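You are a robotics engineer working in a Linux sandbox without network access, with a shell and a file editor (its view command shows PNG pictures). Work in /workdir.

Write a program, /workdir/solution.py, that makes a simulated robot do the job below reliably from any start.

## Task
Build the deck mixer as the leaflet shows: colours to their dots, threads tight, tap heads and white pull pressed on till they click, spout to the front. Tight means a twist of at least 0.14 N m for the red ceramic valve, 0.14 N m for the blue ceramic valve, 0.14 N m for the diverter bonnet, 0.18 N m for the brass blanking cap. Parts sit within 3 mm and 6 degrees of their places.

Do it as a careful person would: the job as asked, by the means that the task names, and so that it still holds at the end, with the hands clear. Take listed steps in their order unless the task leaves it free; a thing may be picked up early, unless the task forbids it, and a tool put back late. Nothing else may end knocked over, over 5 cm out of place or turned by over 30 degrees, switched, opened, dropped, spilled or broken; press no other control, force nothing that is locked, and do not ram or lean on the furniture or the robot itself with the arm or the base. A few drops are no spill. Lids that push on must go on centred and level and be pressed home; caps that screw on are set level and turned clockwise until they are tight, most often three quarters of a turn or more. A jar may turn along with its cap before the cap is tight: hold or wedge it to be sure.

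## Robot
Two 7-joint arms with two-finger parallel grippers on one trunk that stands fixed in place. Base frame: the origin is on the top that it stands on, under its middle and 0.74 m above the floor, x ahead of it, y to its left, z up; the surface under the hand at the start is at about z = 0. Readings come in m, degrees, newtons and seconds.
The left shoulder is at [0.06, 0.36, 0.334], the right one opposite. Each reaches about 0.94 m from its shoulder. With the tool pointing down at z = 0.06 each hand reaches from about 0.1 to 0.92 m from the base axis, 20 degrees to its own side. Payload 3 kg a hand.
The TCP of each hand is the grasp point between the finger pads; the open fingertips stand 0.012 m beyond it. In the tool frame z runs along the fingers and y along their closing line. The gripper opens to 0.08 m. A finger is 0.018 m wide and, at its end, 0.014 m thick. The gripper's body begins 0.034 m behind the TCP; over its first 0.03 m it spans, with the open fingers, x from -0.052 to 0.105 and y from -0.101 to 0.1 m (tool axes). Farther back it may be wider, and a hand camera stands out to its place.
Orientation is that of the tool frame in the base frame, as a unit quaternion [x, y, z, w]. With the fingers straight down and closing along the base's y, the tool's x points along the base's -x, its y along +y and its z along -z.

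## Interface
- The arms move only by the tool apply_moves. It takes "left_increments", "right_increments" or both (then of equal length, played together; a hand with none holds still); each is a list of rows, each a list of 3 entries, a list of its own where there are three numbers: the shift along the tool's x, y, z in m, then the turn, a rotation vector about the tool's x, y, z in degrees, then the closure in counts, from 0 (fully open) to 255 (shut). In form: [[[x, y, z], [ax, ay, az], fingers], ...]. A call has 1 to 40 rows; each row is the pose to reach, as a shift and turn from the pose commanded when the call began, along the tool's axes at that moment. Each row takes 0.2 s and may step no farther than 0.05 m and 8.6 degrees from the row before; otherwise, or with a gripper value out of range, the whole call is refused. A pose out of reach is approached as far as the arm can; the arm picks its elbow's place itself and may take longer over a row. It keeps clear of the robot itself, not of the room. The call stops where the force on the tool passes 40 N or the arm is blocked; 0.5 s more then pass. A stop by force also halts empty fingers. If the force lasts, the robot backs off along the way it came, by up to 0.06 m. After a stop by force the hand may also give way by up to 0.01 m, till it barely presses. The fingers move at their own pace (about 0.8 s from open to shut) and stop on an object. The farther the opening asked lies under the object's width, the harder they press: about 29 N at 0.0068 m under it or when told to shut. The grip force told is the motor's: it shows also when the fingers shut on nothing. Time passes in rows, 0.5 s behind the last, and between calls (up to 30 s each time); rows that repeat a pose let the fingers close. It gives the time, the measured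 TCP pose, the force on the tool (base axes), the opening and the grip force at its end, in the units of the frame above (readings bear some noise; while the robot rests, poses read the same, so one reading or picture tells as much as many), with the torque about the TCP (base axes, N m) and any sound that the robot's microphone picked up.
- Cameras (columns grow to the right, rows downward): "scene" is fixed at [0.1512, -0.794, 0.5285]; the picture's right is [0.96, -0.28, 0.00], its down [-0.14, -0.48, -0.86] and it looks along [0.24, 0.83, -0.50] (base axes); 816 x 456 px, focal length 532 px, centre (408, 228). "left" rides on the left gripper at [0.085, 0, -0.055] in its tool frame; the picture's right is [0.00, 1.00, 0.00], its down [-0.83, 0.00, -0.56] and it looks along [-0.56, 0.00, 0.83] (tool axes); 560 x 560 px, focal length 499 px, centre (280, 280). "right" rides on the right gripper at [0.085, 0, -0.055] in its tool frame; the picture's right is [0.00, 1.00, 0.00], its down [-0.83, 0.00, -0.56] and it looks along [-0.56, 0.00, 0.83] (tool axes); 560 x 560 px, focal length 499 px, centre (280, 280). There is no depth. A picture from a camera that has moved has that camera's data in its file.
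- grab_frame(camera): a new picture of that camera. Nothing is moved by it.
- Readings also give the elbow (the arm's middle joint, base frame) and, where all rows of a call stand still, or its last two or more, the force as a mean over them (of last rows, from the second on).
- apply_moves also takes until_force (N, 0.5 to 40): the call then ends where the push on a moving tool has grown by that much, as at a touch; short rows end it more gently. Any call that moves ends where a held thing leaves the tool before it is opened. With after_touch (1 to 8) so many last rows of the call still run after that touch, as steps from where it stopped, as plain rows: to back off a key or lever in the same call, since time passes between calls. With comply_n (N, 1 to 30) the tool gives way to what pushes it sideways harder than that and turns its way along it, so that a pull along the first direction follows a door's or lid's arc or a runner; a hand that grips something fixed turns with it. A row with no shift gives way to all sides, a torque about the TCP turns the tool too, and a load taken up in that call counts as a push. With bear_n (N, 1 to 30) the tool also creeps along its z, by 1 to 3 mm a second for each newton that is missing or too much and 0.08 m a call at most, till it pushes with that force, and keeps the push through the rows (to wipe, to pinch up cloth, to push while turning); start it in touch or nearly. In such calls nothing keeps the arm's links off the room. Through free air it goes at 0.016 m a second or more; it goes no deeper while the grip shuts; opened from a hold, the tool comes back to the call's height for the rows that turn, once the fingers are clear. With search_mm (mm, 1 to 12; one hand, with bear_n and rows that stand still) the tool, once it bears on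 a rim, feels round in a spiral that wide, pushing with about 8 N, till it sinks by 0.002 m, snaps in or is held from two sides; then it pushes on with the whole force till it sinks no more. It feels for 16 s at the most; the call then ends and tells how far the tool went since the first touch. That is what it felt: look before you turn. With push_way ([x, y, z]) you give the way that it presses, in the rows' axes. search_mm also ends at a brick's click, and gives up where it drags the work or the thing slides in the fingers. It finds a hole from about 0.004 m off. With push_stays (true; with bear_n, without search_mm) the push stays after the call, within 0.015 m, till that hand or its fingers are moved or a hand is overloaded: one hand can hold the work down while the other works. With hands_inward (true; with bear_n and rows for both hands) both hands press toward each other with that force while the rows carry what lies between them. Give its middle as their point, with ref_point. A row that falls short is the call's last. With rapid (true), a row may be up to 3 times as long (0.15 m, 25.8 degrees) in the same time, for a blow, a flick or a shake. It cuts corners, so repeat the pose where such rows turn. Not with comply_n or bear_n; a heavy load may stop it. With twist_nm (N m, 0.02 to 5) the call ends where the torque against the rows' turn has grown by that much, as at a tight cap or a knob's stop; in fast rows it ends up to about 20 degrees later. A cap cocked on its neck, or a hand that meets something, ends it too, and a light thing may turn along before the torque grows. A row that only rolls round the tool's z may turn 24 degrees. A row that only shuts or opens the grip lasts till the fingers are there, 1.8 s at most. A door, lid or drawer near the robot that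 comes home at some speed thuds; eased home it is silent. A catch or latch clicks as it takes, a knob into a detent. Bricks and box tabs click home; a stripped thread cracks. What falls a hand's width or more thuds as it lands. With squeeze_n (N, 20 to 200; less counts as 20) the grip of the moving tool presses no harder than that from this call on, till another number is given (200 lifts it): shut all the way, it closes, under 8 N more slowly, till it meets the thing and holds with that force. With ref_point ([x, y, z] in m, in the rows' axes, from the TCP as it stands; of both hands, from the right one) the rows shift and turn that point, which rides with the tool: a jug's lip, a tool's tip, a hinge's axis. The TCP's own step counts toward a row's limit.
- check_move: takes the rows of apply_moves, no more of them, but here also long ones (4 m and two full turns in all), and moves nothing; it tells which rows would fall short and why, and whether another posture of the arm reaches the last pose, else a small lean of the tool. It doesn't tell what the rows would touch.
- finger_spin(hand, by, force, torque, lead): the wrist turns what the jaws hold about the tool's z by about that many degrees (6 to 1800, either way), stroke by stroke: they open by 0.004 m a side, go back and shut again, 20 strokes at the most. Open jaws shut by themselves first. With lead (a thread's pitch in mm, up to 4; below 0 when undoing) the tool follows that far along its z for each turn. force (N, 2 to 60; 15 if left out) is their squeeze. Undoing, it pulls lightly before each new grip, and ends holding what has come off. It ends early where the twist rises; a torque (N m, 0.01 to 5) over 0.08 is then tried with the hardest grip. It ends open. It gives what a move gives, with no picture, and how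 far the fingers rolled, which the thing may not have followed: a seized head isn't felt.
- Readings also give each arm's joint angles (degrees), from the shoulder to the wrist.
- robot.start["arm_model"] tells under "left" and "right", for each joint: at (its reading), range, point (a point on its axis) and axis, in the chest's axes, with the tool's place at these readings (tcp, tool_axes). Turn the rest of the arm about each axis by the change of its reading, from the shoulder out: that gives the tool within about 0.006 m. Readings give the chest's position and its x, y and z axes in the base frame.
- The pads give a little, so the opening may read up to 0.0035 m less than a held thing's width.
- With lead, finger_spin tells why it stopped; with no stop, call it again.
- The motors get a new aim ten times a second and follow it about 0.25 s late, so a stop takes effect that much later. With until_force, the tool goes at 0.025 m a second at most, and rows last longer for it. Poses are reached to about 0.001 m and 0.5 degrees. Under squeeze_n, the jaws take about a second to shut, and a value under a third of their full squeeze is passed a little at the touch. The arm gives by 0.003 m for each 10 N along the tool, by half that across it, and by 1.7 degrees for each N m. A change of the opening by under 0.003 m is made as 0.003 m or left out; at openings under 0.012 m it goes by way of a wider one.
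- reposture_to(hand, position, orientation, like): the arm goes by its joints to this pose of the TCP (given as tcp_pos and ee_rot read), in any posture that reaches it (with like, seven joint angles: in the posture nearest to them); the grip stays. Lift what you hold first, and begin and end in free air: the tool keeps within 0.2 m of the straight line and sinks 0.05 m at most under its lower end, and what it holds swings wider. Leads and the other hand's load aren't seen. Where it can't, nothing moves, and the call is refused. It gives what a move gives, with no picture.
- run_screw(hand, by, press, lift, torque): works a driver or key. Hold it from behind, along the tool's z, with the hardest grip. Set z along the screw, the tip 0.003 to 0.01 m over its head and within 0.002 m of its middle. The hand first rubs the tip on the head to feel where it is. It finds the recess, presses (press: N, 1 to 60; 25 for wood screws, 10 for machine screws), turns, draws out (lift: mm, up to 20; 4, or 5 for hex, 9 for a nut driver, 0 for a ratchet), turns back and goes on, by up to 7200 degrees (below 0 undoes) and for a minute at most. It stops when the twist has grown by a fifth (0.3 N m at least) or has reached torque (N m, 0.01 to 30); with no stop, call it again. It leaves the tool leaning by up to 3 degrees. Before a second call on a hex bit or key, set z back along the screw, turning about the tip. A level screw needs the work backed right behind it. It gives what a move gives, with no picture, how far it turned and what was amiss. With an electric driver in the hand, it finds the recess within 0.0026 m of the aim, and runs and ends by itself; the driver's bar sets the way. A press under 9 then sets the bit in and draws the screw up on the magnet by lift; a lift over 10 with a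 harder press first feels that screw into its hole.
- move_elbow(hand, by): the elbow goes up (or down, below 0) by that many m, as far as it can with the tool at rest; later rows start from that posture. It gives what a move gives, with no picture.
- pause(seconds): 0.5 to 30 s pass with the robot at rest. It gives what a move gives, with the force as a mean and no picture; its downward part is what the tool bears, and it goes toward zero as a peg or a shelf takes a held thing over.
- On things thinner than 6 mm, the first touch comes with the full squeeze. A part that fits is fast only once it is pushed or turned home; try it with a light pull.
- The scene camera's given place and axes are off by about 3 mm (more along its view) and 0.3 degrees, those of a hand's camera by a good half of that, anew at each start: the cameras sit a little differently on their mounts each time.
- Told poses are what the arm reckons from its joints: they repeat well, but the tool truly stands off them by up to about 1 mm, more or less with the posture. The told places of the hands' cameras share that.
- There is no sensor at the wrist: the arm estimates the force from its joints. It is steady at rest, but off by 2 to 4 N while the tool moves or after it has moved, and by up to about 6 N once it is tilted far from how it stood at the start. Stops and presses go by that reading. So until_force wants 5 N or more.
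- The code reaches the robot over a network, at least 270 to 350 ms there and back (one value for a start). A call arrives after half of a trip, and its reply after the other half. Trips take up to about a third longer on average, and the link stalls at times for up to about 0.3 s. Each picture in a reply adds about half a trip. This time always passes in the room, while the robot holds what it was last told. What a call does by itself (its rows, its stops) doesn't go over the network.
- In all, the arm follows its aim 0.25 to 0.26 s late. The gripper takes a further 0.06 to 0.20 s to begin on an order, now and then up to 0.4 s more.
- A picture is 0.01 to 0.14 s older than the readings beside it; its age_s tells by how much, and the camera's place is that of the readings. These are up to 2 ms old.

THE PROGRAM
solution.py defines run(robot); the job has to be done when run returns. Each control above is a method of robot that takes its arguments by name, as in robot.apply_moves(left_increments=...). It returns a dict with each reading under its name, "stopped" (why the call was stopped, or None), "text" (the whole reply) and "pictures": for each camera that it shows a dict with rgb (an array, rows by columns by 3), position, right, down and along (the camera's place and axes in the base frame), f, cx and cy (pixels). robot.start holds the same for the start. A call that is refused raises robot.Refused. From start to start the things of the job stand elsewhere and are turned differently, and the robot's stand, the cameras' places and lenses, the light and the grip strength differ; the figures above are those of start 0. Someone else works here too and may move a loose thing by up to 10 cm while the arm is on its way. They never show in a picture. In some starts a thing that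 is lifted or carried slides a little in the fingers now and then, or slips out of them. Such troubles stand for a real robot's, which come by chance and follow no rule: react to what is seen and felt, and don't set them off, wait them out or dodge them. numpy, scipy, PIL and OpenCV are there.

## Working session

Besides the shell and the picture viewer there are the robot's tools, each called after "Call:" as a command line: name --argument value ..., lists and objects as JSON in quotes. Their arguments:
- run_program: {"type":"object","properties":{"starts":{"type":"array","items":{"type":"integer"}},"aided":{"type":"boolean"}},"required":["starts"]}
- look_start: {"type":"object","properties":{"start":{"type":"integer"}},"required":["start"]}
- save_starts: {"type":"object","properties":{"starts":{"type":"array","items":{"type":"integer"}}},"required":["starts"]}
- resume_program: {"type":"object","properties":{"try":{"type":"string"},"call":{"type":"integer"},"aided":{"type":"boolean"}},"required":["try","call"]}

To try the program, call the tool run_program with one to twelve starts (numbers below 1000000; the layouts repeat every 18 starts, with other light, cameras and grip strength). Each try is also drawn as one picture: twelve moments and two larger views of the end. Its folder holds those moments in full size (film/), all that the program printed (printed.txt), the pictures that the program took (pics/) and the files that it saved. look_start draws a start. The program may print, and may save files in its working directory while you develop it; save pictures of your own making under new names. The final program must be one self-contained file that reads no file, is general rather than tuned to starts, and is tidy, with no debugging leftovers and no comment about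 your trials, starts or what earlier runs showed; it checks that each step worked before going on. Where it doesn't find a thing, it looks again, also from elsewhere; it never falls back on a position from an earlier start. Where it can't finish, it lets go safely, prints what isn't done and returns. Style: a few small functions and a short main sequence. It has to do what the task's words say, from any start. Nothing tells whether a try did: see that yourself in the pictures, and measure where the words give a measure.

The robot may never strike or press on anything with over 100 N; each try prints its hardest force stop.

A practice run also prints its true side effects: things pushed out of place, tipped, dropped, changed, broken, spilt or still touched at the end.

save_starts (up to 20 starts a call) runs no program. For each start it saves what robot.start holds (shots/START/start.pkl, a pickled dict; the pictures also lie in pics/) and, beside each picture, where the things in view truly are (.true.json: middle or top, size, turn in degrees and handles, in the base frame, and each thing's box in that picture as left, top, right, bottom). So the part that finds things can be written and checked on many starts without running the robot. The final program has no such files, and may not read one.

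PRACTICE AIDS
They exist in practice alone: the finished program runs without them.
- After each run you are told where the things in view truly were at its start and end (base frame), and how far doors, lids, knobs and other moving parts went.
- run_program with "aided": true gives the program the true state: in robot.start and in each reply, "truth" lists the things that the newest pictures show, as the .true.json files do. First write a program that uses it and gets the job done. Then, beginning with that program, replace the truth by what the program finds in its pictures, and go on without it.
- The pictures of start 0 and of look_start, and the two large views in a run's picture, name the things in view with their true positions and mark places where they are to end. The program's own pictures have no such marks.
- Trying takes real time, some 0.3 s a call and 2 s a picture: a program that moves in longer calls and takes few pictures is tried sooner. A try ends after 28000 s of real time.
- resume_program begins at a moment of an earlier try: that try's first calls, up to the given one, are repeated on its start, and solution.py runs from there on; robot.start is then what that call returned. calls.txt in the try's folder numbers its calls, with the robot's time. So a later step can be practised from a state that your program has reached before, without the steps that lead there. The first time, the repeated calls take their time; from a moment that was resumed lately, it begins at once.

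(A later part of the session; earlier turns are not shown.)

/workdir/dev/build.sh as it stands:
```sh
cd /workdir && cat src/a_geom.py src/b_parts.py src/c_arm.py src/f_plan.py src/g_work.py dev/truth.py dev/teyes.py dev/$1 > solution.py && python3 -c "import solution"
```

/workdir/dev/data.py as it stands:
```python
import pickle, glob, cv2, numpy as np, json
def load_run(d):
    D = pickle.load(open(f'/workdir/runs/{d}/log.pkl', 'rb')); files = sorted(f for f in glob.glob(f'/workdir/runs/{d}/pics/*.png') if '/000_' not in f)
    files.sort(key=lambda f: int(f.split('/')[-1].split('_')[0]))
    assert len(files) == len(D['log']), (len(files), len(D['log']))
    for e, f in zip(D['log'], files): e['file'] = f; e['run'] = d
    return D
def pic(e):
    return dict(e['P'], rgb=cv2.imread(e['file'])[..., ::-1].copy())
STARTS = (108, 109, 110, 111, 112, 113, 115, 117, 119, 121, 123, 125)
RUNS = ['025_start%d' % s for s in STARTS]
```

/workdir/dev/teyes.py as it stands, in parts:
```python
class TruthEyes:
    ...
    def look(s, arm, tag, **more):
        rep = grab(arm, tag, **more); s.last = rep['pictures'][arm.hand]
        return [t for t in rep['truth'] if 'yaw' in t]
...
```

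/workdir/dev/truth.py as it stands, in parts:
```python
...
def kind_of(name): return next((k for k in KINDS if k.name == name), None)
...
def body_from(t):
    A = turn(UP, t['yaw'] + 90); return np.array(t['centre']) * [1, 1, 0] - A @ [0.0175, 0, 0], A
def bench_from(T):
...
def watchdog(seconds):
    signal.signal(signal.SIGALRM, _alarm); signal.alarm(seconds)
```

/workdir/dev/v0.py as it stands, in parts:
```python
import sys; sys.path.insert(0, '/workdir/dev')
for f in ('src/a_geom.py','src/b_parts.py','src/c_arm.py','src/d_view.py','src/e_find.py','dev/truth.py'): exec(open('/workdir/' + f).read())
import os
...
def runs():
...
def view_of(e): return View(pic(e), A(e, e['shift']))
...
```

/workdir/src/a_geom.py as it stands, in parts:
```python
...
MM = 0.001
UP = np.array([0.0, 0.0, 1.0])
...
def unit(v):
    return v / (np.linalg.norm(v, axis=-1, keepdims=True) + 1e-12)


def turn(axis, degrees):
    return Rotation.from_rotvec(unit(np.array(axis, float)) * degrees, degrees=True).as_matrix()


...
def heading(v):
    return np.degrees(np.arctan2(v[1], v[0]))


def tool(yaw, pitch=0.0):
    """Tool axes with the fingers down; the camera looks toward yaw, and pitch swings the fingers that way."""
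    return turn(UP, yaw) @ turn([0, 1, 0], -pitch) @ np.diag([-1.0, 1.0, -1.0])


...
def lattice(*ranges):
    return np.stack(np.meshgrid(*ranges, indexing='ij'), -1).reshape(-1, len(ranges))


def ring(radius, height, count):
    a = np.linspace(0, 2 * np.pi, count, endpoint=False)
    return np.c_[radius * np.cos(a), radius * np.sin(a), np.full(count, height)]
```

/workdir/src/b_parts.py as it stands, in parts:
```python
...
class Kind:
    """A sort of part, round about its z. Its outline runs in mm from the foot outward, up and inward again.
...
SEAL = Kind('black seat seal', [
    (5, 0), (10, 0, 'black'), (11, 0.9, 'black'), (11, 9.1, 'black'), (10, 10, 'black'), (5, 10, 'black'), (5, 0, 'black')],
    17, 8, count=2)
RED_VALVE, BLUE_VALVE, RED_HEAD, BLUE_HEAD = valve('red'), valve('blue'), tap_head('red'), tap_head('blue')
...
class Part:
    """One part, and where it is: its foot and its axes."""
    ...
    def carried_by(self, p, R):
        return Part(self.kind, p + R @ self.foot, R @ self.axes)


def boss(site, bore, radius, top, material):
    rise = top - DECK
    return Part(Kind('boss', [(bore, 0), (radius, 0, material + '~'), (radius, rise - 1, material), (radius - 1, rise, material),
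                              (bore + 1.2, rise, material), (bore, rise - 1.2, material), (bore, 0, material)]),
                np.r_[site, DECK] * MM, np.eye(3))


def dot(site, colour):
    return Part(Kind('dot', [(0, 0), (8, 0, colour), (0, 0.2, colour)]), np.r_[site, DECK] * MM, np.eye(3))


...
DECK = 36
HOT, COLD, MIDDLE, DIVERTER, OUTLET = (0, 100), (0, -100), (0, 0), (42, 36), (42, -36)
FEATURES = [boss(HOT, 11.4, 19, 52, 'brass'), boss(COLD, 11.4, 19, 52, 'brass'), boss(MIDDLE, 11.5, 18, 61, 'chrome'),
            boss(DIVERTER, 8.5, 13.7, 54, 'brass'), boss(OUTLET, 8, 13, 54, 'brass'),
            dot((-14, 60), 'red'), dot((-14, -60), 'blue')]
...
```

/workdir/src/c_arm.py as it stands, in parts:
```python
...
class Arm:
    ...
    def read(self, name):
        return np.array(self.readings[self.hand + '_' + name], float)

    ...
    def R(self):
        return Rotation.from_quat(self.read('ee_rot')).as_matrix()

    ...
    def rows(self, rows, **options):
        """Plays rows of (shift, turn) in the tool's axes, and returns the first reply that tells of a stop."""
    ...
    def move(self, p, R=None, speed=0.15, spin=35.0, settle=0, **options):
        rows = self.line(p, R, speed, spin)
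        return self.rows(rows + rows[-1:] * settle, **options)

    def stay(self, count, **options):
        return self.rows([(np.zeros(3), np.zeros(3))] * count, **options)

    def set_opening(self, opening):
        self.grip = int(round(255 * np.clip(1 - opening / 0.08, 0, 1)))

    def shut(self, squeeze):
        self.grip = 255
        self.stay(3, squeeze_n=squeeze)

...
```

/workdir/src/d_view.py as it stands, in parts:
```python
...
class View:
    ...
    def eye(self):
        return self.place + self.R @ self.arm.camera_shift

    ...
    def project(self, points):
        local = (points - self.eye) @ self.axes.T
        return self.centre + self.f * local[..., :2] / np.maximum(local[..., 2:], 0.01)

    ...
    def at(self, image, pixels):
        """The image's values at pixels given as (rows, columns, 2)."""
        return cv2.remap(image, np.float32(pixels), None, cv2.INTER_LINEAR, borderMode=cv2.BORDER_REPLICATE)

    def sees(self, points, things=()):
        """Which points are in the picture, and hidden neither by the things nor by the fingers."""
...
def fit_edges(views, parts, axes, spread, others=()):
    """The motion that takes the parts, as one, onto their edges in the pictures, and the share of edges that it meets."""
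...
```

View /tmp/a.png

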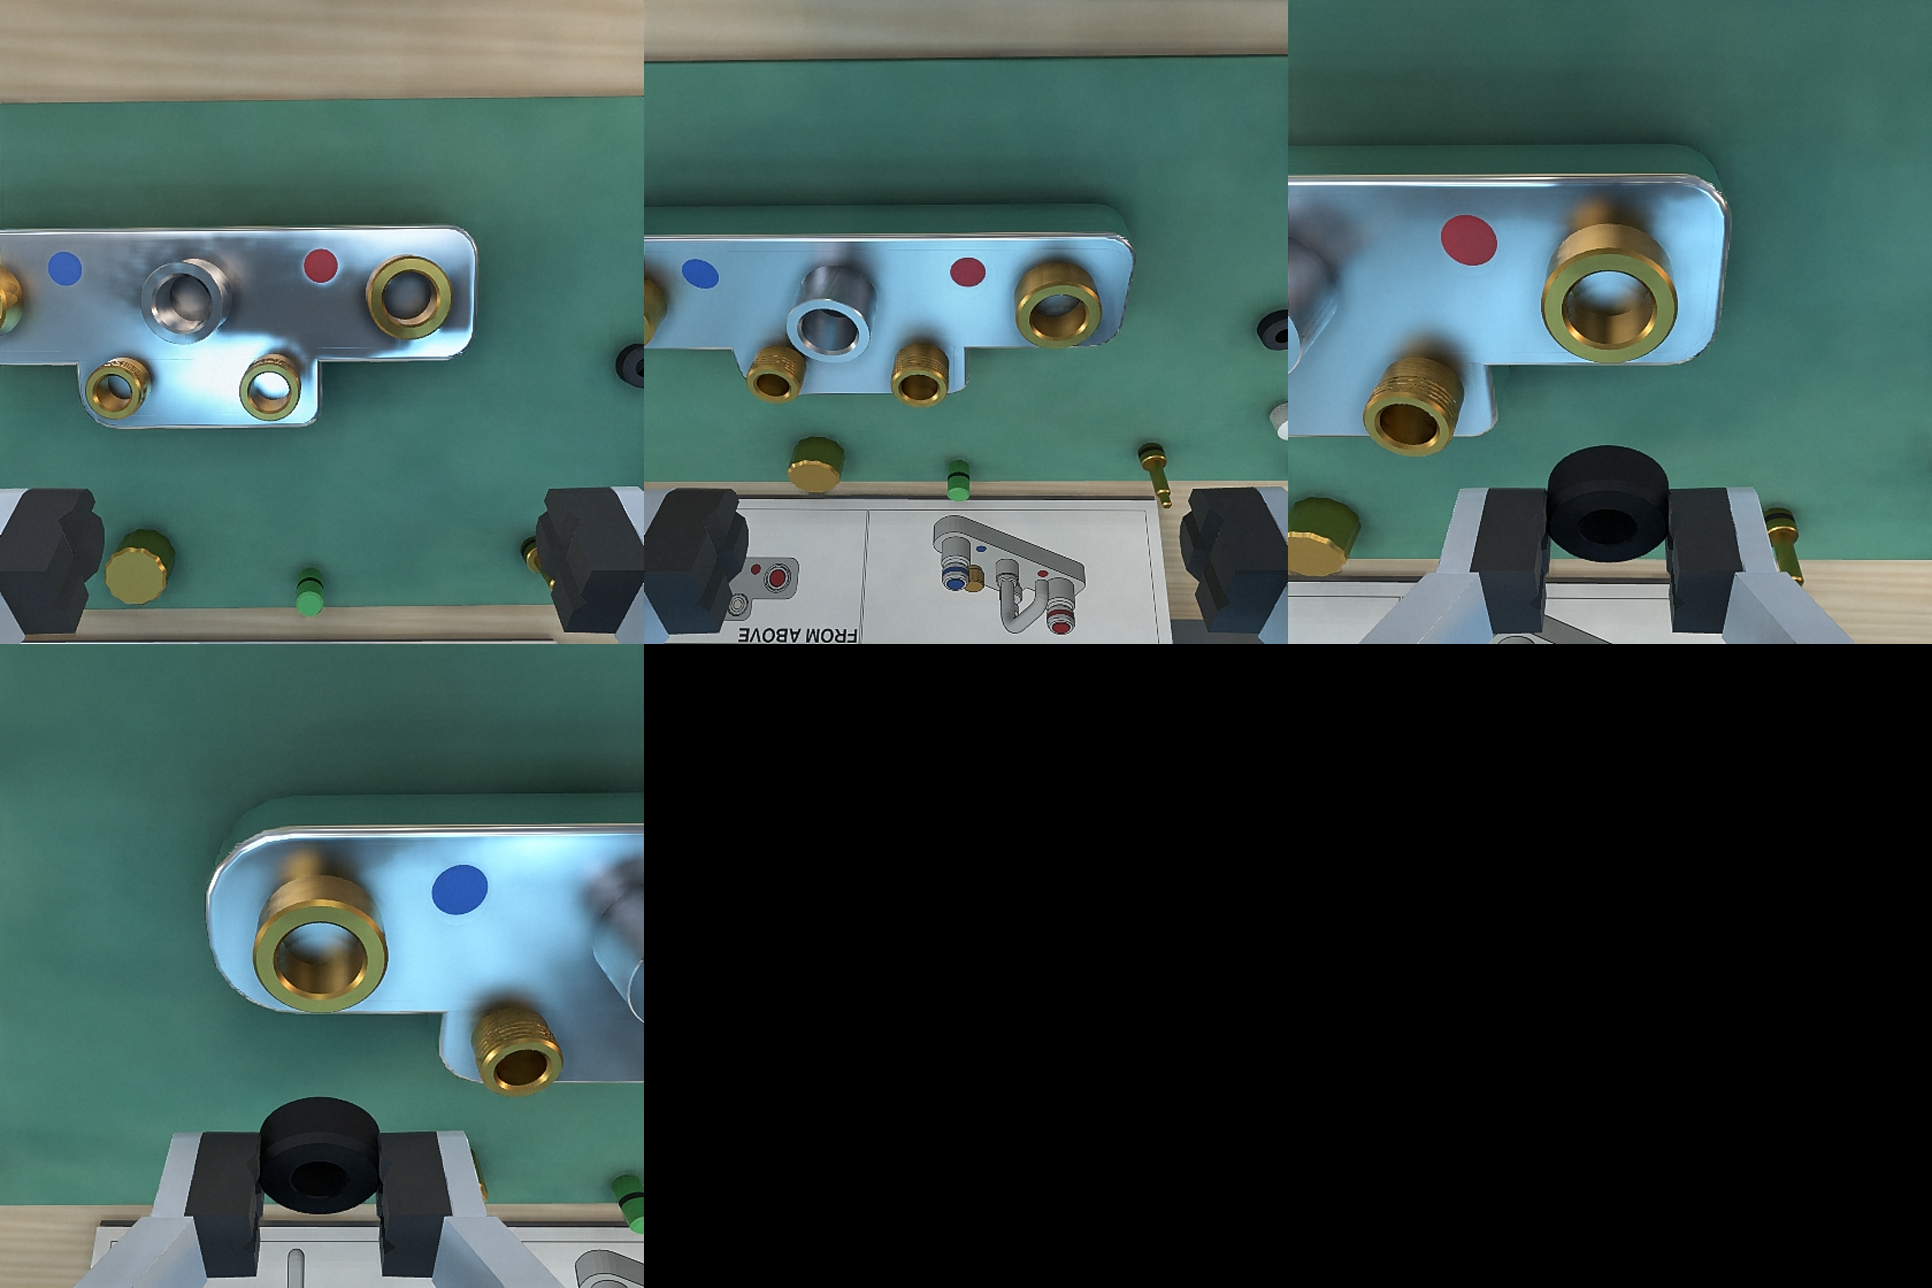

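```bash
cd /workdir; cat > dev/s6.py <<'EOF'
exec(open('/workdir/dev/v0.py').read())
from scipy.optimize import minimize
Ds = runs(); np.set_printoptions(precision=2)
def resp(v, P, T):
    px = v.project(P); al = unit(v.project(P + 1e-4 * T) - px); n = al[..., ::-1] * [1, -1]
    g = np.linalg.norm(v.at(v.tone, px + 0.75 * n) - v.at(v.tone, px - 0.75 * n), axis=2); return g / (g + 0.1)
S = []
for D in Ds:
    for i, e in enumerate(D['log']):
        if e['tag'] == 'body' or e['tag'] in ('above black seat seal',):
            b = [t for t in e['truth'] if 'body' in t['name']]
            if not b: continue
            v = view_of(e); v.tone = np.float32(v.tone); p, R = body_from(b[0]); held = []
            if 'seal' in e['tag']: held = [Part(SEAL, UP * SEAL.grip, tool(0)).carried_by(v.p, v.R)]
            sh, sp, met = fit_edges([v], [f.carried_by(p, R) for f in FEATURES], np.eye(3), (2, 2, 1, 0, 0, 0.4), held)
            S.append([v, sh + sp @ p, sp @ R, held, p, R, e['tag'], met])
print(len(S), np.mean([s[-1] for s in S]))
rims = []
for k, f in enumerate(FEATURES):
    for r, z in (f.kind.corners[2:6] if k < 5 else f.kind.corners[1:2]): rims.append([k, np.r_[f.foot[:2], f.foot[2] + z, r] / MM])
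for it in range(3):
    vis_ = {}
    for j, (k, x) in enumerate(rims):
        f = FEATURES[k]; r0, z0 = (f.kind.corners[2:6] if k < 5 else f.kind.corners[1:2])[j % 4 if k < 5 else 0]; u = ring(1, 0, 72)
        for n, (v, p, R, held, *_) in enumerate(S):
            ok = v.sees(p + (f.foot + UP * z0 + u * r0) @ R.T, [g.carried_by(p, R) for g in FEATURES] + held)
            if ok.sum() > 3: vis_[j, n] = u[ok]
    def score(j, n, X, p=None, R=None):
        v = S[n][0]; p, R = (S[n][1], S[n][2]) if p is None else (p, R); u = vis_[j, n]; X = np.atleast_2d(X) * MM
        return resp(v, p + (X[:, None, :3] + u * X[:, None, 3:]) @ R.T, np.cross(UP, u) @ R.T).sum(1)
    for j, (k, x) in enumerate(rims):
        ns = [n for n in range(len(S)) if (j, n) in vis_]; tot = sum(len(vis_[j, n]) for n in ns)
        for rep in range(2):
            for g in (lattice([0], [0], np.arange(-1.5, 1.51, 0.15), np.arange(-0.7, 0.71, 0.07)), lattice(np.arange(-0.8, 0.81, 0.1), np.arange(-0.8, 0.81, 0.1), [0], [0])):
                sc = sum(score(j, n, x + g) for n in ns) / tot - 0.004 * (g ** 2).sum(1); x = x + g[sc.argmax()]
        rims[j][1] = x
        if it == 2: print(k, x, '%.2f' % sc.max(), tot)
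    for n, s in enumerate(S):
        js = [j for j in range(len(rims)) if (j, n) in vis_]; v, p, R = s[:3]
        X = np.concatenate([rims[j][1][:3] + vis_[j, n] * rims[j][1][3] for j in js]) * MM; T = np.concatenate([np.cross(UP, vis_[j, n]) for j in js])
        def f(d): Rn = turn(UP, d[3] * 0.3) @ R; return -resp(v, (p + d[:3] * MM + X @ Rn.T)[None], T @ Rn.T).mean() + 0.002 * (((p + d[:3] * MM - s[4]) / MM) ** 2).sum()
        d = minimize(f, np.zeros(4), method='Nelder-Mead', options=dict(initial_simplex=np.r_[np.zeros((1, 4)), 0.4 * np.eye(4)], xatol=0.02, fatol=1e-4)).x
        s[1], s[2] = p + d[:3] * MM, turn(UP, d[3] * 0.3) @ R
    for tag in ('body', 'above'):
        E = np.array([np.r_[(s[1] - s[4]) @ s[5] / MM, heading(s[2][:, 0]) - heading(s[5][:, 0])] for s in S if s[6].startswith(tag)]); print(tag, len(E), E.mean(0), E.std(0))
EOF
OMP_NUM_THREADS=1 timeout 550 python3 dev/s6.py
```

```text
54 0.6166603
body 30 [ 1.01 -0.08  0.31  0.02] [0.75 0.4  0.27 0.25]
above 24 [ 1.06 -0.13 -0.33  0.29] [0.66 0.38 0.97 0.36]
body 30 [ 0.96 -0.07  0.3  -0.01] [0.75 0.41 0.29 0.25]
above 24 [ 0.96 -0.14 -0.1   0.16] [0.67 0.38 0.67 0.33]
0 [-0.   99.9  50.55 18.93] 0.76 2617
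0 [-0.1  99.9  50.65 18.91] 0.76 2597
0 [ -0.   100.    52.15  13.09] 0.74 2592
0 [ -0.   100.    50.5   11.96] 0.75 2592
1 [ -0.   -99.8   51.15  19.  ] 0.75 1508
1 [ -0.1  -99.8   51.4   18.98] 0.75 1401
1 [ -0.   -99.8   51.1   12.04] 0.74 1296
1 [ -0.   -99.8   51.1   12.03] 0.74 1296
2 [-0.3  -0.1  61.35 17.79] 0.68 2444
2 [-0.3  -0.1  61.45 17.77] 0.68 2379
2 [ 0.1  -0.   61.3  13.19] 0.75 2234
2 [ 0.1  -0.   59.5  11.71] 0.76 2232
3 [42.1  36.1  53.   13.98] 0.71 2991
3 [42.2  36.   52.8  13.96] 0.71 2990
3 [42.1  36.   52.65  8.86] 0.84 2993
3 [42.   36.1  52.8   8.85] 0.84 2998
4 [ 42.  -35.8  51.8  13. ] 0.68 3052
4 [ 42.   -35.8   51.75  12.98] 0.68 3048
4 [ 42.   -35.7   52.95   9.06] 0.74 3046
4 [ 42.   -35.8   51.45   7.79] 0.81 3046
5 [-14.    60.    36.3    7.72] 0.85 3024
6 [-14.2  -59.7   37.35   7.79] 0.81 3024
body 30 [ 0.96 -0.06  0.28 -0.02] [0.75 0.4  0.29 0.26]
above 24 [ 0.94 -0.13 -0.02  0.1 ] [0.65 0.37 0.54 0.32]
```

```bash
cd /workdir; python3 - <<'EOF'
s = open('src/b_parts.py').read()
a = s.index('def boss('); b = s.index('def dot(')
s = s[:a] + '''def boss(site, bore, radius, top, material, chamfer=1.5):
    rise = top - DECK
    outline = [(radius, rise - chamfer), (radius - chamfer, rise), (bore + 1.5, rise), (bore, rise - 1.5), (bore, 0)]
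    return Part(Kind('boss', [(bore, 0), (radius, 0, material + '~')] + [(*corner, material) for corner in outline]),
                np.r_[site, DECK] * MM, np.eye(3))


''' + s[b:]
s = s.replace("[(0, 0), (8, 0, colour), (0, 0.2, colour)]", "[(0, 0), (7.8, 0, colour + '~'), (7.8, 0.4, colour), (0, 0.4, colour)]".replace(" + '~'", ""))
s = s.replace("""FEATURES = [boss(HOT, 11.4, 19, 52, 'brass'), boss(COLD, 11.4, 19, 52, 'brass'), boss(MIDDLE, 11.5, 18, 61, 'chrome'),
            boss(DIVERTER, 8.5, 13.7, 54, 'brass'), boss(OUTLET, 8, 13, 54, 'brass'),""", """FEATURES = [boss(HOT, 11.7, 19, 52, 'brass'), boss(COLD, 11.7, 19, 52, 'brass'), boss(MIDDLE, 11.7, 17.9, 61, 'chrome', 0.2),
            boss(DIVERTER, 8.8, 14, 54, 'brass'), boss(OUTLET, 7.8, 13, 53, 'brass'),""")
open('src/b_parts.py', 'w').write(s)
s = open('dev/truth.py').read().replace('[0.0175, 0, 0]', '[0.0165, 0, 0]'); open('dev/truth.py', 'w').write(s)
s = open('dev/s6.py').read().replace('np.arange(-1.5, 1.51, 0.15), np.arange(-0.7, 0.71, 0.07)', 'np.arange(-0.6, 0.61, 0.1), np.arange(-0.35, 0.36, 0.05)').replace('f.kind.corners[1:2]', 'f.kind.corners[2:3]'); open('dev/s6.py', 'w').write(s)
EOF
OMP_NUM_THREADS=1 timeout 550 python3 dev/s6.py
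```

```text
54 0.70637983
body 30 [ 0.13 -0.04  0.38  0.05] [0.73 0.4  0.27 0.24]
above 24 [ 0.01 -0.03  0.21  0.11] [0.65 0.35 0.45 0.3 ]
body 30 [ 0.12 -0.05  0.38  0.05] [0.73 0.4  0.27 0.24]
above 24 [ 0.04 -0.03  0.17  0.09] [0.65 0.35 0.41 0.3 ]
0 [-0.   99.9  50.5  18.95] 0.76 2623
0 [ -0.   100.    52.1   17.85] 0.69 2592
0 [ -0.   100.    52.1   13.05] 0.74 2592
0 [ -0.  100.   50.5  12. ] 0.75 2592
1 [  -0.  -100.    50.8   19. ] 0.75 1532
1 [  -0.   -100.     52.5    17.95] 0.68 1365
1 [  -0.1 -100.    52.6   13. ] 0.73 1296
1 [  -0.  -100.    50.7   12. ] 0.74 1296
2 [-0.2 -0.2 61.  17.8] 0.68 2407
2 [-0.2 -0.2 61.  17.8] 0.68 2397
2 [-0.   -0.   61.2  13.15] 0.75 2236
2 [-0.   -0.   59.4  11.75] 0.76 2234
3 [42.1  36.   52.9  13.95] 0.71 2992
3 [42.2  35.9  54.   13.25] 0.68 2990
3 [42.2  36.   54.1   9.95] 0.77 2992
3 [42.  36.  52.7  8.9] 0.84 2998
4 [ 42.  -36.   51.2  13. ] 0.68 3054
4 [ 42.3 -36.   52.3  12.2] 0.64 3050
4 [ 42.   -35.9   52.5    9.05] 0.74 3049
4 [ 42.   -36.    51.     7.85] 0.81 3049
5 [-14.   60.   36.2   7.7] 0.85 3024
6 [-14.1 -59.9  36.6   7.8] 0.81 3024
body 30 [ 0.13 -0.05  0.36  0.05] [0.73 0.4  0.26 0.24]
above 24 [ 0.04 -0.02  0.16  0.08] [0.65 0.35 0.4  0.3 ]
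```

```bash
cd /workdir; python3 - <<'EOF'
s = open('src/b_parts.py').read()
a = s.index('def boss('); b = s.index('def dot(')
s = s[:a] + '''def boss(site, bore, radius, top, material, chamfer=1.0):
    rise = top - DECK
    outline = [(radius, rise - 1.4 * chamfer), (radius - chamfer, rise), (bore + 1.1, rise), (bore, rise - 1.5), (bore, 0)]
    return Part(Kind('boss', [(bore, 0), (radius, 0, material + '~')] + [(*corner, material) for corner in outline]),
                np.r_[site, DECK] * MM, np.eye(3))


''' + s[b:]
s = s.replace("""FEATURES = [boss(HOT, 11.7, 19, 52, 'brass'), boss(COLD, 11.7, 19, 52, 'brass'), boss(MIDDLE, 11.7, 17.9, 61, 'chrome', 0.2),
            boss(DIVERTER, 8.8, 14, 54, 'brass'), boss(OUTLET, 7.8, 13, 53, 'brass'),""", """FEATURES = [boss(HOT, 12, 19, 52, 'brass'), boss(COLD, 12, 19, 52, 'brass'), boss(MIDDLE, 11.9, 17.9, 61, 'chrome', 0.1),
            boss(DIVERTER, 8.9, 14, 54, 'brass'), boss(OUTLET, 7.9, 13, 52.3, 'brass'),""")
open('src/b_parts.py', 'w').write(s)
EOF
cat > dev/s7.py <<'EOF'
exec(open('/workdir/dev/v0.py').read())
Ds = runs(); np.set_printoptions(precision=1); rng = np.random.default_rng(0); E = {}; SP = eval(sys.argv[1])
SITES = dict(HOT=HOT, COLD=COLD, MIDDLE=MIDDLE, DIVERTER=DIVERTER, OUTLET=OUTLET)
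for D in Ds:
    known = {}
    for i, e in enumerate(D['log']):
        b = [t for t in e['truth'] if 'body' in t['name']]
        if b: p, R = body_from(b[0])
        for t in e['truth']:
            if 'yaw' in t and kind_of(t['name']) and t['tilt'] < 8 and i > 12 and 'spout' not in t['name'] and 0.035 < t['foot_top_z'][0] < 0.09:
                loc = (t['centre'] - p) @ R / MM
                for n, s in SITES.items():
                    if np.linalg.norm(loc[:2] - s) < 2 and e['tag'].startswith('after'): known[t['name'], n] = Part(kind_of(t['name']), np.r_[np.array(s) * MM, t['foot_top_z'][0]], np.eye(3))
        if not e['tag'].startswith('above') or 'spout' in e['tag']: continue
        kind = kind_of(e['tag'][6:]); v = view_of(e); held = Part(kind, UP * kind.grip, tool(0)).carried_by(v.p, v.R)
        site = min(SITES, key=lambda n: np.linalg.norm((p + R @ np.r_[SITES[n], 0] * MM - v.p)[:2])); X = np.r_[SITES[site], 50] * MM; res = []
        for _ in range(2):
            p0 = p + np.r_[rng.normal(size=2) * 0.0015, 0]
            sh, sp, met = fit_edges([v], [f.carried_by(p0, R) for f in FEATURES + list(known.values())], np.eye(3), SP, [held]); res.append(sh + sp @ (p0 + R @ X) - (p + R @ X))
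        E.setdefault((kind.name, site), []).append((*(res[0] / MM), met, np.linalg.norm(res[0] - res[1]) / MM))
for k, x in E.items(): x = np.array(x); print('%-40s' % str(k), len(x), 'median', np.median(x[:, :3], 0), 'sd', x[:, :3].std(0), 'met %.2f..%.2f' % (x[:, 3].min(), np.median(x[:, 3])), 'unstable', (x[:, 4] > 0.7).sum(), 'worst xy %.1f' % np.abs(x[:, :2]).max())
EOF
export OMP_NUM_THREADS=1; (timeout 550 python3 dev/s7.py "(2,2,0.7,0,0,0.5)" > /tmp/f1.txt 2>&1 & timeout 550 python3 dev/s7.py "(2,2,0,0,0,0.3)" > /tmp/f2.txt 2>&1; wait); cat /tmp/f1.txt; echo; cat /tmp/f2.txt
```

```text
('black seat seal', 'HOT')               12 median [ 0.  -0.1  0.3] sd [0.6 0.3 0.2] met 0.76..0.81 unstable 0 worst xy 1.1
('black seat seal', 'COLD')              12 median [0.5 0.  0.2] sd [0.8 0.4 0.4] met 0.76..0.83 unstable 0 worst xy 1.9
('red ceramic valve', 'HOT')             11 median [-0.3 -0.3  0.3] sd [0.7 0.4 0.3] met 0.71..0.74 unstable 0 worst xy 1.5
('blue ceramic valve', 'COLD')           9 median [ 0.7  0.  -0.1] sd [0.8 0.5 0.4] met 0.72..0.77 unstable 0 worst xy 1.9
('diverter piston', 'DIVERTER')          11 median [-0.2 -0.1  0.4] sd [0.5 0.5 0.3] met 0.69..0.74 unstable 0 worst xy 1.1
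('green check valve', 'OUTLET')          12 median [-0.2 -0.1  0.5] sd [0.6 0.5 0.4] met 0.68..0.71 unstable 0 worst xy 1.3
('diverter bonnet', 'DIVERTER')          12 median [-0.2 -0.2  0.4] sd [0.5 0.5 0.3] met 0.64..0.69 unstable 0 worst xy 1.2
('brass blanking cap', 'OUTLET')         12 median [-0.2 -0.3  0.5] sd [0.5 0.4 0.3] met 0.64..0.67 unstable 0 worst xy 1.3
('chrome shroud', 'HOT')                 11 median [ 0.5 -0.1 -0.1] sd [0.4 0.4 0.4] met 0.62..0.67 unstable 0 worst xy 1.4
('chrome shroud', 'COLD')                12 median [-0.2  0.1  0.1] sd [0.9 0.5 0.6] met 0.68..0.72 unstable 0 worst xy 1.7
('red tap head', 'HOT')                  12 median [0.1 0.1 0. ] sd [0.4 0.6 0.6] met 0.57..0.67 unstable 0 worst xy 1.6
('blue tap head', 'COLD')                11 median [-0.2  0.3  0.3] sd [0.8 0.4 0.3] met 0.62..0.70 unstable 0 worst xy 2.0
('white diverter pull', 'DIVERTER')      12 median [-0.4 -0.1  0.5] sd [0.4 0.4 0.5] met 0.54..0.61 unstable 0 worst xy 1.0

('black seat seal', 'HOT')               12 median [ 0.3 -0.1  0. ] sd [0.7 0.3 0. ] met 0.69..0.79 unstable 0 worst xy 1.6
('black seat seal', 'COLD')              12 median [0.4 0.  0. ] sd [0.8 0.4 0. ] met 0.66..0.82 unstable 0 worst xy 2.0
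('red ceramic valve', 'HOT')             11 median [-0.1 -0.4  0. ] sd [0.7 0.5 0. ] met 0.67..0.73 unstable 0 worst xy 1.3
('blue ceramic valve', 'COLD')           9 median [0.7 0.  0. ] sd [0.8 0.5 0. ] met 0.68..0.75 unstable 0 worst xy 2.0
('diverter piston', 'DIVERTER')          11 median [ 0.1 -0.1  0. ] sd [0.5 0.5 0. ] met 0.57..0.72 unstable 0 worst xy 1.4
('green check valve', 'OUTLET')          12 median [-0.1 -0.   0. ] sd [0.6 0.5 0. ] met 0.53..0.68 unstable 0 worst xy 1.4
('diverter bonnet', 'DIVERTER')          12 median [-0.  -0.2  0. ] sd [0.5 0.5 0. ] met 0.55..0.67 unstable 0 worst xy 1.2
('brass blanking cap', 'OUTLET')         12 median [-0.1 -0.3  0. ] sd [0.5 0.4 0. ] met 0.52..0.64 unstable 0 worst xy 1.5
('chrome shroud', 'HOT')                 11 median [ 0.3 -0.2  0. ] sd [0.5 0.4 0. ] met 0.60..0.65 unstable 0 worst xy 1.3
('chrome shroud', 'COLD')                12 median [-0.2  0.   0. ] sd [0.8 0.6 0. ] met 0.56..0.71 unstable 0 worst xy 1.8
('red tap head', 'HOT')                  12 median [0.1 0.1 0. ] sd [0.4 0.6 0. ] met 0.51..0.66 unstable 0 worst xy 1.6
('blue tap head', 'COLD')                11 median [-0.3  0.3  0. ] sd [0.9 0.4 0. ] met 0.58..0.66 unstable 0 worst xy 1.9
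('white diverter pull', 'DIVERTER')      12 median [-0.3 -0.1  0. ] sd [0.5 0.4 0. ] met 0.49..0.58 unstable 0 worst xy 1.2
```

```bash
cd /workdir; grep -l finger_spin dev/e*.py; grep -l finger_spin runs/*/calls.txt | head -20; grep -h -i "spin\|finge" runs/*/printed.txt | cut -c1-330 | head -40
```

```text
dev/e10.py
dev/e6.py
runs/013_start8/calls.txt
runs/015_start8/calls.txt
runs/016_start8/calls.txt
   spin [ 0.2942 -0.1955  0.0827] F [-1.2  0.1 -1.1] Tz -0.3 w 0.0283 g 0.1 None | fingers rolled: 1000.0 | strokes: 7
   spin [ 0.2931 -0.1949  0.0815] F [-2.5  0.3  1.1] Tz -0.11 w 0.028 g 0.1 the twist at the wrist rose to the torque asked for | fingers rolled: 174.0 | strokes: 4
   spin [ 0.3325 -0.0871  0.0638] F [-1.2  0.1  0. ] Tz -0.03 w 0.0798 g 0.0 the twist at the wrist rose to the torque asked for | fingers rolled: 368.0 | strokes: 6
   spin [ 0.2969 -0.1623  0.067 ] F [-0.9  0.5  1.4] Tz 0.03 w 0.0136 g 18.3 the grip shut on nothing | fingers rolled: 50.0 | strokes: 1
   spin [ 0.2984 -0.1678  0.0671] F [-1.2 -1.4  0.9] Tz 0.05 w 0.0224 g 0.0 None | fingers rolled: 1070.0 | strokes: 7
   spin [ 0.2982 -0.1689  0.0653] F [0.1 0.  0.3] Tz 0.0 w 0.0224 g 0.0 None | fingers rolled: 1080.0 | strokes: 7
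   spin [0.2987 0.0046 0.0808] F [-0.8 -0.9  0.5] Tz -0.09 w 0.0283 g 0.0 None | fingers rolled: 120.0 | strokes: 2
   spin [0.2993 0.0051 0.0802] F [-2.2  0.3  1.1] Tz -0.14 w 0.0283 g 0.1 None | fingers rolled: 120.0 | strokes: 2
   spin [0.2989 0.0044 0.0799] F [-0.7  0.1  0.6] Tz -0.09 w 0.0283 g 0.1 None | fingers rolled: 120.0 | strokes: 2
   spin [0.299  0.0042 0.0791] F [-1.2 -0.1  0.1] Tz -0.21 w 0.0283 g 0.1 None | fingers rolled: 120.0 | strokes: 2
   spin [0.2994 0.0044 0.0791] F [-2.4 -0.4 -0.4] Tz -0.02 w 0.0283 g 0.0 None | fingers rolled: 120.0 | strokes: 2
   spin [0.3001 0.0046 0.079 ] F [-1.1 -0.9  1.6] Tz 0.04 w 0.0283 g 0.0 None | fingers rolled: 120.0 | strokes: 2
   spin [0.2994 0.0049 0.0785] F [-1.9  0.1  0.5] Tz -0.13 w 0.0283 g 0.0 None | fingers rolled: 120.0 | strokes: 2
   spin [0.2996 0.0047 0.0791] F [-2.3 -1.8  0. ] Tz -0.04 w 0.0283 g 0.1 None | fingers rolled: 120.0 | strokes: 2
   spin [0.2992 0.0042 0.0835] F [-1.9 -0.1  0.7] Tz -0.15 w 0.028 g 0.1 None | fingers rolled: 450.0 | strokes: 4
   spin [0.2997 0.0043 0.0836] F [-0.4 -0.3  0. ] Tz 0.02 w 0.028 g 0.0 None | fingers rolled: 450.0 | strokes: 4
   spin [0.2998 0.0035 0.0835] F [-1.4 -0.7  0. ] Tz -0.18 w 0.028 g 0.1 None | fingers rolled: 450.0 | strokes: 4
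fingers rolled: 450.0
```

```bash
cd /workdir; grep -h "STROKE\|STATE" runs/025_start109/printed.txt | cut -c1-200 | head -70; ls runs/025_start109; cat runs/025_start109/*.json 2>/dev/null | head -c 1500
```

```text
   STROKE red ceramic valve turn 170 total 170 torque 0.02 False
   STROKE red ceramic valve turn 170 total 340 torque -0.04 True
   STROKE red ceramic valve turn 171 total 510 torque -0.02 False
   STROKE red ceramic valve turn 170 total 680 torque -0.01 False
   STROKE red ceramic valve turn 170 total 850 torque -0.01 False
   STROKE red ceramic valve turn 170 total 1021 torque -0.01 False
   STROKE red ceramic valve turn 74 total 1095 torque -0.09 True
   STROKE red ceramic valve turn 29 total 1124 torque -0.06 True
   STROKE red ceramic valve turn 170 total 1294 torque -0.02 True
   STROKE red ceramic valve turn 77 total 1370 torque -0.08 True
   STROKE red ceramic valve turn 170 total 1540 torque 0.13 False
   STATE end [([0.046, 0.091], 46.0)] [([0.323, -0.082, 0.034], -89.0)]
   STATE mini red ceramic valve 5.9 torque 0.10 [([0.046, 0.091], 46.0)] [([0.323, -0.082, 0.034], -89.0)]
   STATE mini red ceramic valve 9.8 torque 0.13 [([0.046, 0.091], 46.0)] [([0.323, -0.082, 0.034], -89.0)]
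   STROKE blue ceramic valve turn 170 total 170 torque 0.03 False
   STROKE blue ceramic valve turn 38 total 208 torque -0.03 True
   STROKE blue ceramic valve turn 170 total 378 torque 0.01 False
   STROKE blue ceramic valve turn 170 total 548 torque -0.01 False
   STROKE blue ceramic valve turn 170 total 719 torque 0.09 False
   STROKE blue ceramic valve turn 170 total 889 torque -0.03 False
   STROKE blue ceramic valve turn 170 total 1059 torque -0.03 False
   STROKE blue ceramic valve turn 170 total 1229 torque -0.01 False
   STROKE blue ceramic valve turn 46 total 1275 torque -0.09 True
   STROKE blue ceramic valve turn 53 total 1328 torque -0.05 True
   STROKE blue ceramic valve turn 170 total 1498 torque 0.09 False
   STATE end [([0.046, 0.091], 66.0)] [([0.323, -0.082, 0.034], -90.0)]
   STATE mini blue ceramic valve 5.7 torque 0.16 [([0.046, 0.091], 66.0)] [([0.323, -0.082, 0.034], -90.0)]
   STATE mini blue ceramic valve 10.0 torque 0.17 [([0.046, 0.091], 66.0)] [([0.323, -0.082, 0.034], -90.0)]
   STATE mini blue ceramic valve 13.8 torque 0.14 [([0.046, 0.091], 66.0)] [([0.323, -0.082, 0.034], -90.0)]
   STATE mini blue ceramic valve 17.4 torque 0.09 [([0.046, 0.091], 65.0)] [([0.323, -0.082, 0.034], -90.0)]
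   STATE mini blue ceramic valve 21.9 torque 0.04 [([0.046, 0.091], 65.0)] [([0.323, -0.082, 0.034], -90.0)]
   STATE mini blue ceramic valve 26.0 torque 0.12 [([0.046, 0.091], 65.0)] [([0.323, -0.082, 0.034], -90.0)]
   STATE mini blue ceramic valve 29.4 torque 0.19 [([0.046, 0.091], 65.0)] [([0.323, -0.082, 0.034], -90.0)]
   STROKE diverter bonnet turn 100 total 100 torque 0.02 False
   STROKE diverter bonnet turn 100 total 200 torque 0.01 False
   STROKE diverter bonnet turn 100 total 300 torque -0.01 False
   STROKE diverter bonnet turn 100 total 400 torque 0.02 False
   STROKE diverter bonnet turn 100 total 501 torque 0.06 False
   STROKE diverter bonnet turn 100 total 601 torque -0.03 False
   STROKE diverter bonnet turn 100 total 701 torque 0.19 False
   STATE end [([0.046, 0.062], -65.0)] [([0.322, -0.082, 0.034], -90.0)]
   STATE mini diverter bonnet 6.1 torque 0.03 [([0.046, 0.062], -71.0)] [([0.322, -0.082, 0.034], -90.0)]
   STATE mini diverter bonnet 9.8 torque -0.02 [([0.046, 0.062], -81.0)] [([0.322, -0.082, 0.034], -90.0)]
   STATE mini diverter bonnet 14.1 torque -0.02 [([0.046, 0.062], -95.0)] [([0.322, -0.082, 0.034], -90.0)]
   STATE mini diverter bonnet 17.8 torque 0.00 [([0.046, 0.062], -112.0)] [([0.322, -0.082, 0.034], -90.0)]
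   STATE mini diverter bonnet 22.0 torque 0.03 [([0.046, 0.062], -134.0)] [([0.322, -0.082, 0.034], -90.0)]
   STATE mini diverter bonnet 25.9 torque 0.09 [([0.045, 0.062], -161.0)] [([0.322, -0.082, 0.034], -90.0)]
   STATE mini diverter bonnet 30.3 torque 0.02 [([0.045, 0.061], 169.0)] [([0.322, -0.082, 0.034], -90.0)]
   STROKE brass blanking cap turn 100 total 100 torque -0.02 False
   STROKE brass blanking cap turn 100 total 200 torque 0.08 False
   STROKE brass blanking cap turn 100 total 300 torque 0.02 False
   STROKE brass blanking cap turn 100 total 400 torque -0.03 False
   STROKE brass blanking cap turn 100 total 500 torque -0.12 False
   STROKE brass blanking cap turn 100 total 601 torque -0.03 False
   STROKE brass blanking cap turn 100 total 701 torque 0.09 False
   STROKE brass blanking cap turn 100 total 801 torque 0.03 False
   STROKE brass blanking cap turn 100 total 901 torque -0.01 False
   STROKE brass blanking cap turn 45 total 946 torque -0.01 True
   STROKE brass blanking cap turn 100 total 1047 torque 0.03 False
   STROKE brass blanking cap turn 40 total 1087 torque -0.03 True
   STROKE brass blanking cap turn 11 total 1098 torque -0.07 True
   STROKE brass blanking cap turn 17 total 1115 torque -0.11 True
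   STROKE brass blanking cap turn 16 total 1131 torque -0.04 True
   STROKE brass blanking cap turn 6 total 1137 torque -0.09 True
   STROKE brass blanking cap turn 15 total 1152 torque -0.10 True
   STROKE brass blanking cap turn 46 total 1199 torque -0.10 True
   STROKE brass blanking cap turn 4 total 1202 torque -0.07 True
   STROKE brass blanking cap turn 18 total 1220 torque -0.08 True
   STATE end [([0.043, 0.064], -172.0)] [([0.322, -0.082, 0.034], -90.0)]
   STATE mini brass blanking cap 5.9 torque 0.21 [([0.043, 0.064], -172.0)] [([0.322, -0.082, 0.034], -90.0)]
calls.txt
film
film.png
log.pkl
pics
printed.txt
solution.py
```

```bash
cd /workdir; grep -n "grab_frame" runs/025_start109/calls.txt | sed -n 26,36p; sed -n 118,175p runs/025_start109/calls.txt | cut -c1-150; grep -n "STROKE red" -B6 runs/025_start109/printed.txt | head -30 | cut -c1-220
```

```text
97:97 157.8 s grab_frame
104:104 168.7 s grab_frame
107:107 173.2 s grab_frame
111:111 179.5 s grab_frame
116:116 187.0 s grab_frame
174:174 309.8 s grab_frame
178:178 315.1 s grab_frame
183:183 321.9 s grab_frame
186:186 325.7 s grab_frame
194:194 344.0 s grab_frame
199:199 352.4 s grab_frame
118 190.2 s apply_moves
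119 191.9 s apply_moves
120 196.8 s apply_moves
121 198.4 s apply_moves
122 200.9 s apply_moves
123 202.0 s apply_moves
124 203.7 s apply_moves
125 209.8 s apply_moves
126 211.5 s apply_moves
127 213.9 s apply_moves
128 215.0 s apply_moves
129 216.7 s apply_moves
130 220.5 s apply_moves
131 222.2 s apply_moves
132 224.6 s apply_moves
133 225.7 s apply_moves
134 227.4 s apply_moves
135 233.2 s apply_moves
136 234.8 s apply_moves
137 237.3 s apply_moves
138 238.4 s apply_moves
139 240.1 s apply_moves
140 243.9 s apply_moves
141 246.0 s apply_moves
142 248.5 s apply_moves
143 249.5 s apply_moves
144 251.1 s apply_moves
145 255.0 s apply_moves
146 257.1 s apply_moves
147 259.8 s apply_moves
148 260.8 s apply_moves
149 262.4 s apply_moves
150 265.1 s apply_moves
151 266.8 s apply_moves
152 268.5 s apply_moves
153 269.5 s apply_moves
154 271.1 s apply_moves
155 273.0 s apply_moves
156 274.7 s apply_moves
157 276.0 s apply_moves
158 277.0 s apply_moves
159 278.9 s apply_moves
160 284.7 s apply_moves
161 286.4 s apply_moves
162 288.9 s apply_moves
163 289.9 s apply_moves
164 291.6 s apply_moves
165 294.4 s apply_moves
166 296.1 s apply_moves
167 297.7 s apply_moves
168 298.7 s apply_moves
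169 300.6 s apply_moves
170 304.4 s apply_moves
171 305.9 s apply_moves
172 308.3 s apply_moves
173 309.4 s apply_moves
174 309.8 s grab_frame
175 311.8 s apply_moves
38-   short by 0.0001
39-   note set [('red ceramic valve', [0.306, 0.018, 0.073], [0.051, 0.096], 46.0, 0), ('chrome mixer body', [0.323, -0.082, 0.034], [0.006, 0.061], -90.0, 0)]
40-   plan c14 left [ 60.  -1.  -6. 152.  -0.  28.  98.] [0.3055 0.018  0.084 ] yaw 44 lean 0 entry 0.000 1.3s
41-      190 l apply {'until_force': 10} [0.3054 0.0176 0.086 ] yaw 44.0 F [-0.9  0.2  0.6] Tz 0.25 w 0.0253 g 0.0  
42-      192 l apply {'squeeze_n': 60} [0.3056 0.0175 0.0861] yaw 44.0 F [ 0.7 -0.9  0.5] Tz 0.2 w 0.0173 g 23.9  
43-      197 l apply {'twist_nm': 0.3} [0.3065 0.0186 0.0854] yaw -126.0 F [0.2 4.  1.6] Tz 0.3 w 0.0173 g 24.7  
44:   STROKE red ceramic valve turn 170 total 170 torque 0.02 False
45-      204 l apply {'squeeze_n': 60} [0.3056 0.0176 0.0854] yaw 43.5 F [ 1.5 -2.1 -0.7] Tz 0.09 w 0.0173 g 23.6  
46-      210 l apply {'twist_nm': 0.3} [0.3064 0.0184 0.0847] yaw -126.0 F [-0.7 -0.8  0.1] Tz 0.32 w 0.0173 g 24.1 stopped in row 15 (left hand): the torque grew by the amount asked; the commanded pose is  
47:   STROKE red ceramic valve turn 170 total 340 torque -0.04 True
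48-      217 l apply {'squeeze_n': 60} [0.3056 0.0178 0.0856] yaw 43.7 F [ 2.7 -0.6 -0.5] Tz 0.19 w 0.0173 g 23.7  
49-      220 l apply {'twist_nm': 0.3} [0.3063 0.0183 0.0849] yaw -126.9 F [-0.9  0.3  1.2] Tz 0.03 w 0.0173 g 23.6  
50:   STROKE red ceramic valve turn 171 total 510 torque -0.02 False
51-      227 l apply {'squeeze_n': 60} [0.3056 0.0176 0.0845] yaw 43.9 F [-0.4 -0.7 -1.3] Tz 0.08 w 0.0173 g 24.0  
52-      233 l apply {'twist_nm': 0.3} [0.306  0.0181 0.0839] yaw -126.3 F [1.2 3.1 1.1] Tz 0.14 w 0.0173 g 23.8  
53:   STROKE red ceramic valve turn 170 total 680 torque -0.01 False
54-      240 l apply {'squeeze_n': 60} [0.3059 0.0179 0.0833] yaw 43.8 F [-1.3 -2.2  0.5] Tz 0.29 w 0.0173 g 24.5  
55-      244 l apply {'twist_nm': 0.3} [0.3055 0.0179 0.0823] yaw -126.3 F [ 2.3 -1.6  2. ] Tz 0.18 w 0.0173 g 23.9  
56:   STROKE red ceramic valve turn 170 total 850 torque -0.01 False
57-      251 l apply {'squeeze_n': 60} [0.3051 0.0174 0.0823] yaw 43.5 F [-0.7 -0.8 -1. ] Tz 0.22 w 0.0173 g 24.0  
58-      255 l apply {'twist_nm': 0.3} [0.3062 0.0184 0.0816] yaw -126.6 F [ 3.4  1.5 -0.5] Tz 0.2 w 0.0173 g 24.0  
59:   STROKE red ceramic valve turn 170 total 1021 torque -0.01 False
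60-      262 l apply {'squeeze_n': 60} [0.3057 0.0178 0.0816] yaw 43.9 F [-1.3 -2.3  0.5] Tz 0.19 w 0.017 g 24.0  
61-      265 l apply {'twist_nm': 0.3} [0.3053 0.0178 0.0814] yaw -30.1 F [-1.8 -0.3  0. ] Tz 0.08 w 0.0173 g 24.2 stopped in row 7 (left hand): the torque grew by the amount asked; the commanded pose is n 
62:   STROKE red ceramic valve turn 74 total 1095 torque -0.09 True
63-      271 l apply {'squeeze_n': 60} [0.3052 0.0174 0.0817] yaw 43.6 F [-0.1 -0.1 -0.5] Tz 0.1 w 0.0173 g 24.0  
64-      273 l apply {'twist_nm': 0.3} [0.3048 0.0176 0.0817] yaw 14.3 F [-1.  -1.3  0.1] Tz 0.26 w 0.0173 g 23.9 stopped in row 4 (left hand): the torque grew by the amount asked; the commanded pose is n 
65:   STROKE red ceramic valve turn 29 total 1124 torque -0.06 True
66-      279 l apply {'squeeze_n': 60} [0.3061 0.0181 0.0805] yaw 43.6 F [-4.   0.1 -0.5] Tz 0.26 w 0.0173 g 23.6  
67-      285 l apply {'twist_nm': 0.3} [0.3056 0.0178 0.0807] yaw -126.3 F [-0.2  0.7 -1.8] Tz 0.29 w 0.0173 g 24.0 stopped in row 15 (left hand): the torque grew by the amount asked; the commanded pose is  
```

```bash
cd /workdir; cat > dev/e17.py <<'EOF'
def roll(a, deg, rate, **kw):
    n = int(np.ceil(abs(deg) / rate)); y0 = heading(a.R[:, 0])
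    rep = a.rows([(np.zeros(3), np.array([0, 0, deg * k / n])) for k in range(1, n + 1)], **kw)
    return rep, (y0 - heading(a.R[:, 0]) + 90) % 360 - 90
def run(robot):
    watchdog(1500)
    eyes = TruthEyes(robot, 1); arm = eyes.arms[0]; R = arm.R
    p = np.array([0.3055, 0.0178, 0.066])
    def state(tag):
        T = eyes.look(arm, 'screw'); t = [t for t in T if t['name'] == RED_VALVE.name]; b = [t for t in T if 'body' in t['name']]
        print('   STATE', tag, [(t['foot_top_z'], t['yaw']) for t in t], [(t['centre'], t['yaw']) for t in b])
    def torque(n=3): return np.mean([(arm.stay(2), arm.read('ft_torque')[2])[1] for _ in range(n)])
    arm.set_opening(0.039); arm.stay(3)
    arm.move(p + UP * 0.04, R); arm.move(p, R, speed=0.025, until_force=10)
    total = 0; stops = 0
    for k in range(16):
        arm.shut(60)
        rep, d = roll(arm, 120, 8, twist_nm=0.35); total += d
        state('stroke %.0f total %.0f' % (d, total))
        if rep['stopped'] and d < 100:
            for j in range(3):
                rep, d2 = roll(arm, 18, 1.5, twist_nm=0.35); d += d2; total += d2; state('slow %.1f' % d2)
                if not rep['stopped']: break
            else:
                break
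        arm.set_opening(0.039); arm.stay(3); back = 60 * round(d / 60)
        if back: roll(arm, -back, 20)
        arm.move(p, R if abs(d - back) < 3 else arm.R)
    print('T at rest', torque())
    for j in range(14):
        rep, d2 = roll(arm, 4, 2); state('push %.1f torque %.2f w %.4f' % (d2, torque(2), arm.opening))
        if 'crack' in rep['text']: break
    arm.set_opening(0.039); arm.stay(3); print('T free', torque())
EOF
sh dev/build.sh e17.py
```

```text
(no output)
```

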